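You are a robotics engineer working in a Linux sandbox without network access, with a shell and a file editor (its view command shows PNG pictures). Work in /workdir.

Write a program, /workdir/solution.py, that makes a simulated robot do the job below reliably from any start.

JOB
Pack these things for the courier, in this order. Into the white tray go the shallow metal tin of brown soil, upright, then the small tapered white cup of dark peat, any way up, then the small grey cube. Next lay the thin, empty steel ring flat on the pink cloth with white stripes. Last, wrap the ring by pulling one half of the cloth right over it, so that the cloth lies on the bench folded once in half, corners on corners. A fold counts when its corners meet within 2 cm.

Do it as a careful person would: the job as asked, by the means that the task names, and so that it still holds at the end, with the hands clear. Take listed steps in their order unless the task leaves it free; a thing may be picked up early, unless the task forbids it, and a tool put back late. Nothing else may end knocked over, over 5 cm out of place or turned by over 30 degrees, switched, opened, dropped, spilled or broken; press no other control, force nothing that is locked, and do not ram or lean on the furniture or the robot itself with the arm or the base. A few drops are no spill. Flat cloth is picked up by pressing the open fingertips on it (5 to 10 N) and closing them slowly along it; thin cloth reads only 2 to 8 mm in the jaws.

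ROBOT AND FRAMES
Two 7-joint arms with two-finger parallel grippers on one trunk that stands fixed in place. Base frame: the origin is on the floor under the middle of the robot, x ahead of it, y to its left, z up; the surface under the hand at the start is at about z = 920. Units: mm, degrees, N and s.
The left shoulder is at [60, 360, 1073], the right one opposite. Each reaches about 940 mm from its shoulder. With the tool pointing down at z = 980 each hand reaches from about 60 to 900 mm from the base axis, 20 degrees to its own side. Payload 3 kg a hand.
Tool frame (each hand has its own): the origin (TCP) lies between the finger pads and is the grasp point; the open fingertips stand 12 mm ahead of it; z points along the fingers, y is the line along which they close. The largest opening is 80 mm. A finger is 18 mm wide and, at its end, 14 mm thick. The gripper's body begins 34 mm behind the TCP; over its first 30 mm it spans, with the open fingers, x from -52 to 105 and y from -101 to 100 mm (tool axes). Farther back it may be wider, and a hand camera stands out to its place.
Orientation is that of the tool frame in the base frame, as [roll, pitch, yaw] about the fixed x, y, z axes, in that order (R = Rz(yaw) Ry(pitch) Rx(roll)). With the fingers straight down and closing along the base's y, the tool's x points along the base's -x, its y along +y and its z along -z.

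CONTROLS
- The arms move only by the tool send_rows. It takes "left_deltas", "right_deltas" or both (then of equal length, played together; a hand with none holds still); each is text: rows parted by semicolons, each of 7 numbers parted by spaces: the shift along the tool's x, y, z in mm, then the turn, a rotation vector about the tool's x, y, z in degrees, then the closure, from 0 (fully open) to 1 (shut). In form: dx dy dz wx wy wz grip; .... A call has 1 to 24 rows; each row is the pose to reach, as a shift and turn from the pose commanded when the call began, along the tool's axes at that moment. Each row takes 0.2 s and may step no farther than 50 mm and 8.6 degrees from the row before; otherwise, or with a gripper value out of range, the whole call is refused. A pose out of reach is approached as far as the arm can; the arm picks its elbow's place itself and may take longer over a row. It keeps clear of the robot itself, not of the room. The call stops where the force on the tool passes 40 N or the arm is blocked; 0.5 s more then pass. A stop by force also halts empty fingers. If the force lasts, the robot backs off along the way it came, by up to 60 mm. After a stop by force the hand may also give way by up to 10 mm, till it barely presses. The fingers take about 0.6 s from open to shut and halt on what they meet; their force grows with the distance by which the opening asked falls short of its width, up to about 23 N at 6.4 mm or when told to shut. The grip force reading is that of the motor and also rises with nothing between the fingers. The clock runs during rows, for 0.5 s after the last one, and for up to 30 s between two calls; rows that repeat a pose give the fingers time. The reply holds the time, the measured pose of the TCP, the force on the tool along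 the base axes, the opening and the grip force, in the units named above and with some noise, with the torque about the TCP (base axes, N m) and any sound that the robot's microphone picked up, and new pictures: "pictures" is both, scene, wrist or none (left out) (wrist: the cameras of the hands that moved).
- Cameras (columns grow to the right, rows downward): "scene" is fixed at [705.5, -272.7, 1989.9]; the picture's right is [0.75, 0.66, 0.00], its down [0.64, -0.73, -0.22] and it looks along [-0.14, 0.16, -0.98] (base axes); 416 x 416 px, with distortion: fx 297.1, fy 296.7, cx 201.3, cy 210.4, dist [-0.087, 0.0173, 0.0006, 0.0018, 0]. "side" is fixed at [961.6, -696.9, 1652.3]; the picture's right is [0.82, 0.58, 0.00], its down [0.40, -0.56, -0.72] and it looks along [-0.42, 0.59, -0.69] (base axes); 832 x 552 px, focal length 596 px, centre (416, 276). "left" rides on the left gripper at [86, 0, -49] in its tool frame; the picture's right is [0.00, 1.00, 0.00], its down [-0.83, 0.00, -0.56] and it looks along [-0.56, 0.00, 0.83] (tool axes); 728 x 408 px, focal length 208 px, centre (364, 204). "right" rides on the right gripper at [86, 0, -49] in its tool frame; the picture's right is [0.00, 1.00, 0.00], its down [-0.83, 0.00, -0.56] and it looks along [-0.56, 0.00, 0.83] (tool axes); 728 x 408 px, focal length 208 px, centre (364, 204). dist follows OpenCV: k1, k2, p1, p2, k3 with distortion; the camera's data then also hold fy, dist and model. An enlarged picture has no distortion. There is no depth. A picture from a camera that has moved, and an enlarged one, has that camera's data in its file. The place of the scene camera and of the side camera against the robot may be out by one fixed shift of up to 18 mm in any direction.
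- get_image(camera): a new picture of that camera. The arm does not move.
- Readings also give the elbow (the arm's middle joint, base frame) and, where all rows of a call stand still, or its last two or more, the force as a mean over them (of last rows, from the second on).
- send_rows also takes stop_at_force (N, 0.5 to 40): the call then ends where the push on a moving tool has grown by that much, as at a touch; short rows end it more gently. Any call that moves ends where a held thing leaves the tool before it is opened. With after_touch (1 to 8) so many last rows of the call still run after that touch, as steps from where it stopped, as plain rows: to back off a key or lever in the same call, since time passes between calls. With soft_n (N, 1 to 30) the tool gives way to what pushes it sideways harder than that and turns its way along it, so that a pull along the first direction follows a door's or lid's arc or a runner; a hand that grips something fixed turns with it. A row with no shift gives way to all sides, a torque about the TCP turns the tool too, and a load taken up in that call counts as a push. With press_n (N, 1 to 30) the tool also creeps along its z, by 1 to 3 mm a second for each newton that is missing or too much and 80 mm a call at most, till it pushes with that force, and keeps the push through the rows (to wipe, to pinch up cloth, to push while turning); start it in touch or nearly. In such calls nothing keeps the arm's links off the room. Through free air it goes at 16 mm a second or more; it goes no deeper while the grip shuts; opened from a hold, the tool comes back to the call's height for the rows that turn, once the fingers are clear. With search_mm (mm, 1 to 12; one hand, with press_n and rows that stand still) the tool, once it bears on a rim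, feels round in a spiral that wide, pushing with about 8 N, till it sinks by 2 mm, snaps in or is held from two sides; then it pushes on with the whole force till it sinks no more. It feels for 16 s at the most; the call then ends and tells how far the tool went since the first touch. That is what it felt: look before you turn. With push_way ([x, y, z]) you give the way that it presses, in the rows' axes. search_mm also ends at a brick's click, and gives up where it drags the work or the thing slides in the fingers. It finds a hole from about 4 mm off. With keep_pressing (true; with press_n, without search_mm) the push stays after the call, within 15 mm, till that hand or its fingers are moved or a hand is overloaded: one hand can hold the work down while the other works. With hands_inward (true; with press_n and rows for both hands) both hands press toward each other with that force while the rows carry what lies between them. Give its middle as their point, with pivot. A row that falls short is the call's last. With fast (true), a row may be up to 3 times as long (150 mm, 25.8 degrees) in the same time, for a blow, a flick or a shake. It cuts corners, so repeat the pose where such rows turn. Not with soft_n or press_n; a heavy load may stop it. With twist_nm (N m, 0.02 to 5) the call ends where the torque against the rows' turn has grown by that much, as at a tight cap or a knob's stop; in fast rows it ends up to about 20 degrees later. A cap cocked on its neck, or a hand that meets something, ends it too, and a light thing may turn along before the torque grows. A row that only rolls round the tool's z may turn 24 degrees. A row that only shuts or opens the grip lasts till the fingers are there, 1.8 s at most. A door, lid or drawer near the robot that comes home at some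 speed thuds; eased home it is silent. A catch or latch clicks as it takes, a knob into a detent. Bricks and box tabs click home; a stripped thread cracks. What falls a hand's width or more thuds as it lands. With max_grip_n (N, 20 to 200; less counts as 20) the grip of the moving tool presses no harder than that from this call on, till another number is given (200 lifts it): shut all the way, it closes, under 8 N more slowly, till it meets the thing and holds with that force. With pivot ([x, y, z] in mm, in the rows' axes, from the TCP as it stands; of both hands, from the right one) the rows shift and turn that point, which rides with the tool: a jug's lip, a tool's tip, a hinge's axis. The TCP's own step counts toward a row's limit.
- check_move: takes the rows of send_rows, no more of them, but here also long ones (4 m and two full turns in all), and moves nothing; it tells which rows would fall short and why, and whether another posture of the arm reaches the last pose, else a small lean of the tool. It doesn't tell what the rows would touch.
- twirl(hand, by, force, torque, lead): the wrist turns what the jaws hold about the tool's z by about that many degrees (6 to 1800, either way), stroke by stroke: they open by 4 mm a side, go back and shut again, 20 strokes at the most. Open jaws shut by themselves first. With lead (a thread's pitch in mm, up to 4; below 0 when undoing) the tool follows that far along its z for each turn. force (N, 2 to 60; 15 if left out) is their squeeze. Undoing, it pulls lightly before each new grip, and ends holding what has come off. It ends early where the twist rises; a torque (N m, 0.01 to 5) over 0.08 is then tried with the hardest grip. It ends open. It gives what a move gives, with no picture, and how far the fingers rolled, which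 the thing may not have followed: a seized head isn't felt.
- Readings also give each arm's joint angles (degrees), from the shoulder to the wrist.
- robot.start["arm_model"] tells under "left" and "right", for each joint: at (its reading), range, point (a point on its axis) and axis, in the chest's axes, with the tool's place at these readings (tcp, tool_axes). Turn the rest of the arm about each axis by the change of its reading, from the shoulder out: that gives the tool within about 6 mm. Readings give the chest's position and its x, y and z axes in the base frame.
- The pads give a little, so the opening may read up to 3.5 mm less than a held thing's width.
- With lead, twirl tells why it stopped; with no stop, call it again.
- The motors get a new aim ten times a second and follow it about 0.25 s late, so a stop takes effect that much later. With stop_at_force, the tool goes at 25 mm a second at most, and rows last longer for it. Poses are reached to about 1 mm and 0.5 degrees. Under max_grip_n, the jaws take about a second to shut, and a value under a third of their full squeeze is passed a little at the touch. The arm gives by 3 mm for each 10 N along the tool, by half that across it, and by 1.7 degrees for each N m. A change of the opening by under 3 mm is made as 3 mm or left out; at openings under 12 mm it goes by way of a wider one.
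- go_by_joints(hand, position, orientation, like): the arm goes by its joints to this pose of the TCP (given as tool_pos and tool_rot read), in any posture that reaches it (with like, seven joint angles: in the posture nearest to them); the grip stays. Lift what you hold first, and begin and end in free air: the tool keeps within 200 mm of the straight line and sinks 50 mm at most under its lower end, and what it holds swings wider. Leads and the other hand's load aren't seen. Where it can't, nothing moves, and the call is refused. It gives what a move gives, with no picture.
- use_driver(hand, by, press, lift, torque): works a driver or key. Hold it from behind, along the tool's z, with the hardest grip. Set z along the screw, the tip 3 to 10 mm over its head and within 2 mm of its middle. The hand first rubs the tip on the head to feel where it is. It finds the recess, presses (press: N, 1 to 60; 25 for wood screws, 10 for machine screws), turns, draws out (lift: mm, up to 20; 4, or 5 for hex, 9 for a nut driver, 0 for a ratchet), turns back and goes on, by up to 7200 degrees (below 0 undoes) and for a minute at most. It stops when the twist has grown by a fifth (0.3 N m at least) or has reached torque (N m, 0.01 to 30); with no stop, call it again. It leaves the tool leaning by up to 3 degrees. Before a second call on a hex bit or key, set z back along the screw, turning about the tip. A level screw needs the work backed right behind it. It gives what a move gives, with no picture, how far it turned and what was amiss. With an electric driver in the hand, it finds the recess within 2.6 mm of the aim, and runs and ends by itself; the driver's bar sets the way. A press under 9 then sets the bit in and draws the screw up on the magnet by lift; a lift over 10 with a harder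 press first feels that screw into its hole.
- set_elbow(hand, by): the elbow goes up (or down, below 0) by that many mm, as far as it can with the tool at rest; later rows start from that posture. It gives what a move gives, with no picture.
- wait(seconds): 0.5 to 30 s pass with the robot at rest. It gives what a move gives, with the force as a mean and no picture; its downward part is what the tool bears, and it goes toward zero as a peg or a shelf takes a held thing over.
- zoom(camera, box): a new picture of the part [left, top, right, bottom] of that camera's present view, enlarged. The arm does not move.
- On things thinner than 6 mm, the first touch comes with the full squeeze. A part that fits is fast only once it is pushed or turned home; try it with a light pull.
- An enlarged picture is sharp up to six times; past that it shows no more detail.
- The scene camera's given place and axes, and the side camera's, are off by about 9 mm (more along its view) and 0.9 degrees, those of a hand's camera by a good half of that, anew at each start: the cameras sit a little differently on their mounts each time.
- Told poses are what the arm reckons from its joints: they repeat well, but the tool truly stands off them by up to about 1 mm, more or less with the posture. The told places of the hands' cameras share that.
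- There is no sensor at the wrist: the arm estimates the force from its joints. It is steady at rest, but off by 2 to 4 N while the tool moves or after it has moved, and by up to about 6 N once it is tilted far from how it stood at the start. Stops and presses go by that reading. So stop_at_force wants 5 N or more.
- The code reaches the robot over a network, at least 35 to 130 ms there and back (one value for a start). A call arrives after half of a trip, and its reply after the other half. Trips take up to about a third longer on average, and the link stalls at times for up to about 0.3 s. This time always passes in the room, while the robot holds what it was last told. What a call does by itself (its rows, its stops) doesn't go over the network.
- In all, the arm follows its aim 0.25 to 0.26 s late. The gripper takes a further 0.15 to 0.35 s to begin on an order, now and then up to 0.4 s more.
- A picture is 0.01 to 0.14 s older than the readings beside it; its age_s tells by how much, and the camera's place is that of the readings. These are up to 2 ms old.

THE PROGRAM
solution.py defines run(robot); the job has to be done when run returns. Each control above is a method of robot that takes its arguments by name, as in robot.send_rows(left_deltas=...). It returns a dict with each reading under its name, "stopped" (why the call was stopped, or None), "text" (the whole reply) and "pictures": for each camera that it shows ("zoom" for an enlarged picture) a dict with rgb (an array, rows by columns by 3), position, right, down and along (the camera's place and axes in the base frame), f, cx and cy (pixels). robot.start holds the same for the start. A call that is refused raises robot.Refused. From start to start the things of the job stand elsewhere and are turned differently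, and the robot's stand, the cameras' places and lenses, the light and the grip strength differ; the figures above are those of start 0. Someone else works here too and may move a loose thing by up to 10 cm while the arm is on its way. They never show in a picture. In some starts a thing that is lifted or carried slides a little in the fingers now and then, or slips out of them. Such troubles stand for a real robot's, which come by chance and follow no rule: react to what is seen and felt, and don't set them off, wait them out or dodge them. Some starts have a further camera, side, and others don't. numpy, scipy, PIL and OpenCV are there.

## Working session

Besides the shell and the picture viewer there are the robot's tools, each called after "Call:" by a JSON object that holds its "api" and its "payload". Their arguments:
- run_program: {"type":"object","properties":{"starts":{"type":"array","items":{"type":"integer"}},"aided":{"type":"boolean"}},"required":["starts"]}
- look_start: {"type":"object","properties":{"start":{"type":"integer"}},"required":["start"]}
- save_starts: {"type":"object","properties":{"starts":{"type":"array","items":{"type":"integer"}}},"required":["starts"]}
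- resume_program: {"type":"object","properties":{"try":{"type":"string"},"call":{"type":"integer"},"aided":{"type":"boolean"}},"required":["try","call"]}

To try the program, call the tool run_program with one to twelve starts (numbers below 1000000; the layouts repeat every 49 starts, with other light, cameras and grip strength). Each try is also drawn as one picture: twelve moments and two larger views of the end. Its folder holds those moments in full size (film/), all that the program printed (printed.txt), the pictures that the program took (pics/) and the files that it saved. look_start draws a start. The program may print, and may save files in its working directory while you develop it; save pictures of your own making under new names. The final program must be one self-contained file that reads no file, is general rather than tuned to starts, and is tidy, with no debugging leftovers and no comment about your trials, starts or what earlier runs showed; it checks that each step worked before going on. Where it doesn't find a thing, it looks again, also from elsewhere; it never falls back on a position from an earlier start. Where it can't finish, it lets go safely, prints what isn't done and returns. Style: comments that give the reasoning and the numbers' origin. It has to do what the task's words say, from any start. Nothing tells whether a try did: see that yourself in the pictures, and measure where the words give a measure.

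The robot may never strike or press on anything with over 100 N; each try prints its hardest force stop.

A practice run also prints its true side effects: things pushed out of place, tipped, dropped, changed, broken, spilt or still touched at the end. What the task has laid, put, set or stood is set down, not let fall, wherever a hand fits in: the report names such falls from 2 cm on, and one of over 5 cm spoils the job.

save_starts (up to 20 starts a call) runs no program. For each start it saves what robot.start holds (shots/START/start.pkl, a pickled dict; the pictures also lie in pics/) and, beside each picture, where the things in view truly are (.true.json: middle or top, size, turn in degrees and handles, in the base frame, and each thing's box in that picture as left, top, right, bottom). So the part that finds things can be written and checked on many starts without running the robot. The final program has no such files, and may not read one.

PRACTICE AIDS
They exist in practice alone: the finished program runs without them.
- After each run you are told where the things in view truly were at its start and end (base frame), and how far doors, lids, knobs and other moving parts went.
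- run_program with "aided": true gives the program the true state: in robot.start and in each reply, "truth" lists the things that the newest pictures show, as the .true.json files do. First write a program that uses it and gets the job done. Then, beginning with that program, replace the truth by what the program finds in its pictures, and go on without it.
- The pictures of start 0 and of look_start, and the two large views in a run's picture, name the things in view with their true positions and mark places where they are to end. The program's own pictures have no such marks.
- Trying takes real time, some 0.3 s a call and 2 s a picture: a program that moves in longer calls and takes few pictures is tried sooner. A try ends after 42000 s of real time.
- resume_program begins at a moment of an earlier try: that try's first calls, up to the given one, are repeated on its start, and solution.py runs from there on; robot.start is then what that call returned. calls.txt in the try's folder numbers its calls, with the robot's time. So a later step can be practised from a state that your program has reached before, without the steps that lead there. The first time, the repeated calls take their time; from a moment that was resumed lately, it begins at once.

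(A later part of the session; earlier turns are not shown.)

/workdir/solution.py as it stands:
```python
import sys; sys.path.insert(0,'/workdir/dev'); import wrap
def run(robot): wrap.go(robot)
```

Call:
{"api": "run_program", "payload": {"starts": [920,913,914], "aided": true}}

```text
start 920: the program ran to its end; ended at 154 s after 107 calls; force stops 0; side effects: none; picture: runs/056_start920/film.png
truly, at the start (base frame, mm): wet soil tin middle [527.0, 152.0, 934.0], turned -54.0 degrees; sample tray middle [779.0, 41.0, 935.0], turned -135.0 degrees; peat crucible middle [684.0, 166.0, 940.0], turned 95.0 degrees; test mortar cube middle [668.0, 278.0, 945.0], turned 4.0 degrees; specimen ring middle [621.0, -339.0, 930.0], turned 99.0 degrees; dish cloth middle [523.0, -129.0, 921.0], its own corners [[525.0, 93.0, 921.0], [310.0, -119.0, 921.0], [519.0, -340.0, 921.0], [734.0, -127.0, 921.0]], 100% lying open; island right side top [636.0, -141.0, 920.0], turned -135.0 degrees; rubber stamp middle [820.0, -424.0, 959.0], turned -45.0 degrees
truly, at the end (base frame, mm): wet soil tin middle [795.0, 89.0, 938.0], turned -69.0 degrees; sample tray middle [779.0, 41.0, 935.0], turned -135.0 degrees; peat crucible middle [786.0, -2.0, 944.0], turned -69.0 degrees; test mortar cube middle [733.0, 39.0, 949.0], turned -11.0 degrees; specimen ring middle [498.0, -148.0, 931.0], turned 100.0 degrees; dish cloth middle [477.0, -172.0, 925.0], its own corners [[315.0, -109.0, 926.0], [319.0, -111.0, 921.0], [527.0, -330.0, 921.0], [523.0, -326.0, 925.0]], 50% lying open; island right side top [636.0, -141.0, 920.0], turned -135.0 degrees; rubber bung middle [935.0, -30.0, 934.0], turned -135.0 degrees
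ok Done: finding the things.
 Done: the tin into the tray.
 Done: the cup into the tray.
 Done: the cube into the tray.
 Done: the ring onto the cloth.
 Done: the fold over the ring.
 Done: the last look at the tray.

start 913: the program ran to its end; ended at 157 s after 105 calls; force stops 0; side effects: none; picture: runs/056_start913/film.png
truly, at the start (base frame, mm): wet soil tin middle [432.0, 143.0, 934.0], turned -68.0 degrees; sample tray middle [621.0, 208.0, 935.0], turned -86.0 degrees; peat crucible middle [362.0, -44.0, 940.0], turned -59.0 degrees; test mortar cube middle [391.0, 298.0, 945.0], turned -97.0 degrees; specimen ring middle [826.0, -204.0, 930.0], turned -135.0 degrees; dish cloth middle [561.0, -121.0, 921.0], its own corners [[405.0, 37.0, 921.0], [403.0, -265.0, 921.0], [707.0, -274.0, 921.0], [709.0, 29.0, 921.0]], 100% lying open; island right side top [650.0, -50.0, 920.0], turned -90.0 degrees; rubber bung middle [753.0, 240.0, 934.0], turned -90.0 degrees
truly, at the end (base frame, mm): wet soil tin middle [591.0, 194.0, 938.0], turned -38.0 degrees; sample tray middle [621.0, 208.0, 935.0], turned -86.0 degrees; peat crucible middle [665.0, 187.0, 944.0], turned -13.0 degrees; test mortar cube middle [632.0, 258.0, 949.0], turned -82.0 degrees; specimen ring middle [523.0, -116.0, 931.0], turned -135.0 degrees; dish cloth middle [492.0, -117.0, 925.0], its own corners [[419.0, 41.0, 921.0], [411.0, -261.0, 921.0], [411.0, -257.0, 929.0], [435.0, 39.0, 924.0]], 50% lying open; island right side top [650.0, -50.0, 920.0], turned -90.0 degrees; rubber bung middle [753.0, 240.0, 934.0], turned -90.0 degrees; red clay sample bag middle [920.0, 180.0, 929.0]
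truly, parts that move: core cabinet left drawer slides from 0 (shut) to 360 (open) mm: 0 at the start, 0 to 0 on the way, 0 at the end; core cabinet right drawer slides from 0 (shut) to 360 (open) mm: 0 at the start, 0 to 0 on the way, 0 at the end
ok Done: finding the things.
 Done: the tin into the tray.
 Done: the cup into the tray.
 Done: the cube into the tray.
 Done: the ring onto the cloth.
 Done: the fold over the ring.
 Done: the last look at the tray.

start 914: the program ran to its end; ended at 146 s after 105 calls; force stops 0; side effects: none; picture: runs/056_start914/film.png
truly, at the start (base frame, mm): wet soil tin middle [382.0, 339.0, 934.0], turned -52.0 degrees; sample tray middle [612.0, 204.0, 935.0], turned -100.0 degrees; peat crucible middle [399.0, 163.0, 940.0], turned 62.0 degrees; test mortar cube middle [414.0, 248.0, 945.0], turned 31.0 degrees; specimen ring middle [854.0, -156.0, 930.0], turned 78.0 degrees; dish cloth middle [561.0, -121.0, 921.0], its own corners [[405.0, 37.0, 921.0], [403.0, -265.0, 921.0], [707.0, -274.0, 921.0], [709.0, 29.0, 921.0]], 100% lying open; island right side top [650.0, -50.0, 920.0], turned -90.0 degrees; rubber bung middle [766.0, 240.0, 934.0], turned -90.0 degrees
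truly, at the end (base frame, mm): wet soil tin middle [643.0, 186.0, 938.0], turned -66.0 degrees; sample tray middle [612.0, 204.0, 935.0], turned -100.0 degrees; peat crucible middle [575.0, 185.0, 944.0], turned 138.0 degrees; test mortar cube middle [607.0, 254.0, 949.0], turned -14.0 degrees; specimen ring middle [525.0, -118.0, 931.0], turned 77.0 degrees; dish cloth middle [492.0, -120.0, 925.0], its own corners [[419.0, 38.0, 921.0], [415.0, -265.0, 921.0], [417.0, -266.0, 930.0], [425.0, 31.0, 924.0]], 51% lying open; island right side top [650.0, -50.0, 920.0], turned -90.0 degrees; rubber bung middle [766.0, 240.0, 934.0], turned -90.0 degrees; red clay sample bag middle [920.0, 180.0, 929.0]
truly, parts that move: core cabinet left drawer slides from 0 (shut) to 360 (open) mm: 0 at the start, 0 to 0 on the way, 0 at the end; core cabinet right drawer slides from 0 (shut) to 360 (open) mm: 0 at the start, 0 to 0 on the way, 0 at the end
ok Done: finding the things.
 Done: the tin into the tray.
 Done: the cup into the tray.
 Done: the cube into the tray.
 Done: the ring onto the cloth.
 Done: the fold over the ring.
 Done: the last look at the tray.
```

```bash
cd /workdir; ls runs | tail -20; ls dev data
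```

```text
054_start61
054_start65
054_start66
054_start76
054_start84
055_start910
055_start911
055_start912
055_start913
055_start914
055_start915
055_start916
055_start917
055_start918
055_start919
055_start920
055_start921
056_start913
056_start914
056_start920
data:
bak027
bak036
bak037
bak040
bak042
bak046
bak049
casts_0.pkl
casts_1.pkl
casts_2.pkl
casts_3.pkl
casts_4.pkl
casts_5.pkl
casts_6.pkl
casts_7.pkl
cube
dev_backup_28_2300
faces.pkl
fallback028.py
fallback035.py
fault_solution.py
final046.py
final049.py
final055.py
hand.pkl
lying_0.pkl
lying_1.pkl
lying_2.pkl
lying_3.pkl
lying_4.pkl
lying_5.pkl
lying_6.pkl
lying_7.pkl
p658
railrays.pkl
runs
survey_0.pkl
survey_16.pkl
survey_28.pkl
survey_32.pkl
survey_34.pkl
survey_34b.pkl
survey_39.pkl
survey_5.pkl
survey_6.pkl
wrapper_solution.py

dev:
__pycache__
a_base.py
b_see.py
build.py
c_arm.py
col.py
common.py
d_plan.py
e_job.py
ed.py
faults.json
final.py
fold1.py
fold_results_014.txt
fold_results_015.txt
fold_results_016.txt
fold_results_017.txt
fold_results_019.txt
frozen.txt
lib.py
p1.py
rail.py
rail2.py
rep.py
replay.py
sh.py
t_cast.py
t_cast0.py
t_cast2.py
t_cast3.py
t_cast4.py
t_cloth.py
t_cloth2.py
t_crop.py
t_crop2.py
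t_cube.py
t_cubelog.sh
t_edge.py
t_edge2.py
t_end.py
t_end2.py
t_face.py
t_face2.py
t_face3.py
t_fc.py
t_fc2.py
t_fin.py
t_fin2.py
t_fk.py
t_gap.py
t_hid.py
t_lean.py
t_lie.py
t_ly3.py
t_ly4.py
t_ly5.py
t_ly6.py
t_ly7.py
t_mask.py
t_mis.py
t_miss.py
t_pinch.py
t_pk.py
t_plan.py
t_pore.py
t_pore2.py
t_pore3.py
t_pore4.py
t_pore5.py
t_pore6.py
t_pore7.py
t_pore8.py
t_rail.py
t_rail2.py
t_rail3.py
t_re.py
t_see.py
t_shift.py
t_snap.py
t_stat.py
t_surv.py
t_tray.py
t_tray2.py
t_wheel.py
t_wheel2.py
t_wheel3.py
variants.json
wrap.py
x_drop.py
x_fault.py
x_fold.py
x_pinch.py
x_rel.py
```

```bash
cd /workdir; cp data/final055.py solution.py; wc -l dev/*.py; cat dev/a_base.py
```

```text
   268 dev/a_base.py
   568 dev/b_see.py
    16 dev/build.py
   194 dev/c_arm.py
    29 dev/col.py
    24 dev/common.py
   323 dev/d_plan.py
   634 dev/e_job.py
    12 dev/ed.py
  1964 dev/final.py
    40 dev/fold1.py
    50 dev/lib.py
   110 dev/p1.py
    31 dev/rail.py
    34 dev/rail2.py
    18 dev/rep.py
    18 dev/replay.py
     3 dev/sh.py
    13 dev/t_cast.py
    19 dev/t_cast0.py
    11 dev/t_cast2.py
    16 dev/t_cast3.py
    33 dev/t_cast4.py
    19 dev/t_cloth.py
     9 dev/t_cloth2.py
    11 dev/t_crop.py
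    14 dev/t_crop2.py
    13 dev/t_cube.py
    13 dev/t_edge.py
    10 dev/t_edge2.py
     8 dev/t_end.py
    11 dev/t_end2.py
    17 dev/t_face.py
    21 dev/t_face2.py
    26 dev/t_face3.py
    11 dev/t_fc.py
    12 dev/t_fc2.py
    20 dev/t_fin.py
    20 dev/t_fin2.py
     3 dev/t_fk.py
    11 dev/t_gap.py
    15 dev/t_hid.py
    30 dev/t_lean.py
    11 dev/t_lie.py
    26 dev/t_ly3.py
    46 dev/t_ly4.py
    18 dev/t_ly5.py
    11 dev/t_ly6.py
    12 dev/t_ly7.py
    10 dev/t_mask.py
    10 dev/t_mis.py
    21 dev/t_miss.py
    14 dev/t_pinch.py
     9 dev/t_pk.py
    29 dev/t_plan.py
    19 dev/t_pore.py
    16 dev/t_pore2.py
    23 dev/t_pore3.py
    30 dev/t_pore4.py
    31 dev/t_pore5.py
    20 dev/t_pore6.py
    16 dev/t_pore7.py
    13 dev/t_pore8.py
    19 dev/t_rail.py
    25 dev/t_rail2.py
    24 dev/t_rail3.py
    17 dev/t_re.py
    30 dev/t_see.py
    11 dev/t_shift.py
     4 dev/t_snap.py
    23 dev/t_stat.py
    38 dev/t_surv.py
    18 dev/t_tray.py
    10 dev/t_tray2.py
     8 dev/t_wheel.py
    10 dev/t_wheel2.py
     9 dev/t_wheel3.py
    47 dev/wrap.py
    23 dev/x_drop.py
    49 dev/x_fault.py
    64 dev/x_fold.py
    16 dev/x_pinch.py
    46 dev/x_rel.py
  5598 total
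"""Pack the tin, the cup and the cube into the tray, then wrap the ring in the cloth.

How it goes about it:
  1. Both hands look at the cloth from several sides. The pictures have to agree, which
     gives the true mounting of each camera; after that, places are good to about 1 mm.
  2. A thing is found by the outline of its top, in pictures redrawn as plans at that height.
  3. Grips, places and ways are chosen by the room that they leave round a model of the hand.
  4. Each step is looked at or felt before and after, and is done again if it went wrong.

Units are mm, degrees and N, in the base frame. A pose is [x, y, z, yaw, tilt, opening]: yaw 0
has the hand's camera on the robot's side, and a tilt above 0 raises the camera's side.
"""
import itertools
from contextlib import suppress
from dataclasses import dataclass, replace

import cv2
import numpy as np
from scipy.optimize import least_squares
from scipy.spatial import ConvexHull, cKDTree
from scipy.spatial.transform import Rotation

BENCH = 920.0  # height of the bench, from the job sheet
CLOTH_TOP, TRAY_FLOOR = BENCH + 2, BENCH + 4  # over it by the cloth's and the tray's thickness
HANDS = ("left", "right")
SIDE = {"left": 1, "right": -1}
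SHOULDER = {hand: np.array([60.0, 360 * SIDE[hand], 1073]) for hand in HANDS}
# A square that holds all that the hands can reach in front of the robot.
AREA_MIDDLE, AREA_HALF = np.array([600.0, 0.0]), 620


class Trouble(Exception):
    """A step went wrong; the caller looks again and tries anew."""


class Lost(Trouble):
    """The tray has gone from where it was."""


class Halt(Exception):
    """To go on might do harm."""


# ---------------------------------------------------------------- geometry

def heading(angle):
    """The level unit vector, or vectors, at this angle from the base's x."""
    angle = np.radians(angle)
    return np.stack([np.cos(angle), np.sin(angle)], -1)


def bearing(vector):
    return np.degrees(np.arctan2(vector[..., 1], vector[..., 0]))


def wrap(angle, period=360):
    return (angle + period / 2) % period - period / 2


def norm(vectors):
    return np.sqrt((vectors * vectors).sum(-1))


def unit(vector):
    return vector / norm(vector)


def spin(angle):
    """Columns: the level axes of a frame that is turned by this angle."""
    return np.stack([heading(angle), heading(angle + 90)], -1)


def grid(*values):
    """All combinations of these values, one to a row."""
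    return np.array(list(itertools.product(*values)), float)


def axes(poses):
    """The tool's axes, as columns, at one pose or many."""
    yaw, tilt = np.radians(poses[..., 3]), np.radians(poses[..., 4])
    cy, sy, ct, st = np.cos(yaw), np.sin(yaw), np.cos(tilt), np.sin(tilt)
    return np.stack([np.stack([-cy * ct, -sy * ct, st], -1),
                     np.stack([-sy, cy, 0 * cy], -1),
                     np.stack([-cy * st, -sy * st, -ct], -1)], -1)


def carried(points, poses):
    """Where points of the tool frame are at one pose or many."""
    return points @ np.swapaxes(axes(poses), -1, -2) + poses[..., None, :3]


def at_height(pose, z):
    return np.r_[pose[:2], z, pose[3:]]


def opened(pose, opening):
    return np.r_[pose[:5], opening]


def block(x, y, z, pitch=12):
    """Points on the faces of a box with these ranges."""
    ranges = np.sort([x, y, z], 1)
    points = grid(*(np.linspace(a, b, int(np.ceil((b - a) / pitch)) + 1) for a, b in ranges))
    return points[((points == ranges[:, 0]) | (points == ranges[:, 1])).any(1)]


def drum(radius, heights):
    """Points on a cylinder round the z axis."""
    rim = radius * heading(np.arange(0, 360, 22.5))
    return np.vstack([np.c_[rim, np.full(len(rim), z)] for z in heights])


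# The hand's parts in its tool frame. The job sheet gives only the box round them all, too
# coarse beside the rail; these sizes are read from pictures of one hand taken by the other.
BODY = [block((-22, 22), (-102, 102), (-34, -112), 22),  # housing
        block((-53, -30), (-18, 18), (-44, -83), 20),  # box on its back
        drum(21, (-17, 17))[:, [0, 2, 1]] + (94, 0, -67),  # camera, with 3 mm for its mounting
        block((-30, 30), (20, 90), (-115, -155), 40),  # button head
        drum(45, (-110, -140, -170, -210))]  # wrist


def fingers(opening):
    """The two fingers: 15 mm thick at the pad, flaring to 27 mm at the root."""
    section = np.array([(0, 12), (15, 12), (0, 3), (15, 3), (0, -6), (16, -6), (21, -14),
                        (27, -22), (15, -22), (27, -34), (15, -34)], float)
    return [np.array([(x, side * (opening / 2 + y), z) for x in (-9.5, 0, 9.5) for y, z in section])
            for side in (-1, 1)]


def hand_points(opening):
    return np.vstack(fingers(opening) + BODY)


# ---------------------------------------------------------------- the things

@dataclass(frozen=True, eq=False)
class Kind:
    """A thing's shape: an upright prism on a rectangle with round corners (or a circle).

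    Shapes of one name are equal: they are the same thing, standing or lying.
    """
    name: str
    half: tuple  # half of its length and width; the jaws close across the width
    corner: float  # radius of the corners
    height: float
    rim: float  # how far inside the outline the middle of its bright rim runs
    period: float  # the turn after which it looks the same; 0 if round
    grip: float = 0  # height of the grip above its foot
    slopes: tuple = ()  # of a round thing on its side: the angles at which its axis may rise toward its open end, x
    taper: float = 0  # by how much its radius then grows for each mm along x
    upset: bool = False  # it has to be stood up before it is packed

    @property
    def lying(self):
        return bool(self.slopes)

    def __eq__(self, other):
        return isinstance(other, Kind) and self.name == other.name

    def __hash__(self):
        return hash(self.name)


# Sizes as measured on the things. The grips keep the fingertips (12 mm below the grip) off
# the bench and lie above the middle, so that the thing hangs steadily.
TIN = Kind("tin", (30, 30), 30, 28, 0.5, 0, 19)
CUP = Kind("cup", (23, 23), 23, 40, 1.8, 0, 31)
CUBE = Kind("cube", (25, 25), 0, 50, 0, 90, 35)
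RING = Kind("ring", (32, 32), 32, 20, 1.0, 0, 16)
TRAY = Kind("tray", (95, 85), 14, 30, 0.5, 180)
# How the tin and the cup may come to rest after a fall.
LYING_TIN = Kind("tin", (14, 30), 0, 60, 0, 180, 35, slopes=(0,), upset=True)
# With its base on the tray's rim it rests at 25 to 60 degrees: outside these it tips over or off the rim.
LEANING_TIN = replace(LYING_TIN, period=360, slopes=(28, 42, 56))
UPTURNED_TIN = replace(TIN, upset=True)
ENDWISE_TIN = replace(LYING_TIN, half=(30, 14), grip=44)  # the lying tin, for jaws that close on its ends
LYING_CUP = Kind("cup", (20, 19.3), 0, 44, 0, 360, 18, slopes=(10.5,), taper=0.185)
UPTURNED_CUP = replace(CUP, rim=7.4, grip=25)
SHAPES = {TIN: [TIN, LYING_TIN, LEANING_TIN, UPTURNED_TIN], CUP: [CUP, LYING_CUP, UPTURNED_CUP]}
PEG = Kind("something", (10, 10), 10, 40, 0, 0)  # stands for what is felt but not seen
TRAY_WALL = 8  # the tray's wall leans, and takes this much of its floor


@dataclass
class Thing:
    kind: Kind
    xy: np.ndarray
    yaw: float = 0.0
    foot: float = BENCH
    score: float = 0.0  # how well it matched the pictures, 0 to 1

    def beside(self, points):
        """Level distance of points from the outline; below 0 inside."""
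        kind = self.kind
        q = abs((points[..., :2] - self.xy) @ spin(self.yaw)) - np.subtract(kind.half, kind.corner)
        return norm(np.maximum(q, 0)) + np.minimum(q.max(-1), 0) - kind.corner

    def gap(self, points):
        """Distance of points from the thing; of the tray, from its wall."""
        side = self.beside(points)
        if self.kind is TRAY:
            side = abs(side + TRAY_WALL / 2) - TRAY_WALL / 2
        return corner_gap(side, points[..., 2] - self.foot - self.kind.height)

    def outline(self, inset=0.0, pitch=1.0):
        """Points along the outline, from the thing's middle, and the angles of their normals."""
        core, radius = np.subtract(self.kind.half, self.kind.corner), self.kind.corner - inset
        corners = core * [(1, 1), (-1, 1), (-1, -1), (1, -1)]
        points, normals = [], []
        for i in range(4):
            bend = 90 * i + np.linspace(0, 90, int(radius * np.pi / 2 / pitch), endpoint=False)
            a, b = corners[[i, (i + 1) % 4]] + radius * heading(90 * i + 90)
            side = np.linspace(a, b, int(norm(b - a) / pitch), endpoint=False)
            points += [corners[i] + radius * heading(bend), side]
            normals += [bend, np.full(len(side), 90 * i + 90)]
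        return np.vstack(points) @ spin(self.yaw).T, np.concatenate(normals) + self.yaw

    def points(self):
        """Points on its side, from foot to top."""
        rim = self.xy + self.outline(pitch=10)[0]
        return np.vstack([np.c_[rim, np.full(len(rim), self.foot + z)]
                          for z in np.linspace(0, self.kind.height, 3)])


def corner_gap(side, above):
    """Distance from a prism, given the distances beside it and above its top."""
    return np.where((side > 0) & (above > 0), np.hypot(side, above), np.maximum(side, above))


@dataclass
class Rail:
    """The blue socket rail: a long prism with sloping sides, cut off square at its near end."""
    xy: np.ndarray  # middle of the near end
    yaw: float  # the way it runs from there
    # Its section, by triangulation: half widths at the foot and the top, its height, and the
    # height of the upright lip at its foot.
    FOOT, TOP, HEIGHT, LIP = 131.0, 23.0, 130.0, 10.0

    def gap(self, points):
        q = (points[..., :2] - self.xy) @ spin(self.yaw)
        side, z = abs(q[..., 1]) - self.FOOT, points[..., 2] - BENCH
        run, rise = self.FOOT - self.TOP, self.HEIGHT - self.LIP
        slope = (side * rise + (z - self.LIP) * run) / np.hypot(rise, run)
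        return corner_gap(-q[..., 0], np.maximum(np.maximum(slope, side), z - self.HEIGHT))


class Clutter:
    """Things that are none of the job's: a patch of the bench, all taken as of one height."""

    def __init__(self, sheet, patch, height):
        self.sheet, self.height = sheet, height
        cells = cv2.distanceTransform((~patch).astype(np.uint8), cv2.DIST_L2, 5)
        self.distance = sheet.cell * np.minimum(cells, sheet.count)  # it is endless if the patch is empty

    def gap(self, points):
        return corner_gap(self.distance[self.sheet.cells(points)], points[..., 2] - BENCH - self.height)


class Column:
    """An arm's own base and shoulder, which stand within 100 mm of its first axis."""

    def __init__(self, hand):
        self.xy = SHOULDER[hand][:2]

    def gap(self, points):
        return norm(points[..., :2] - self.xy) - 100
```

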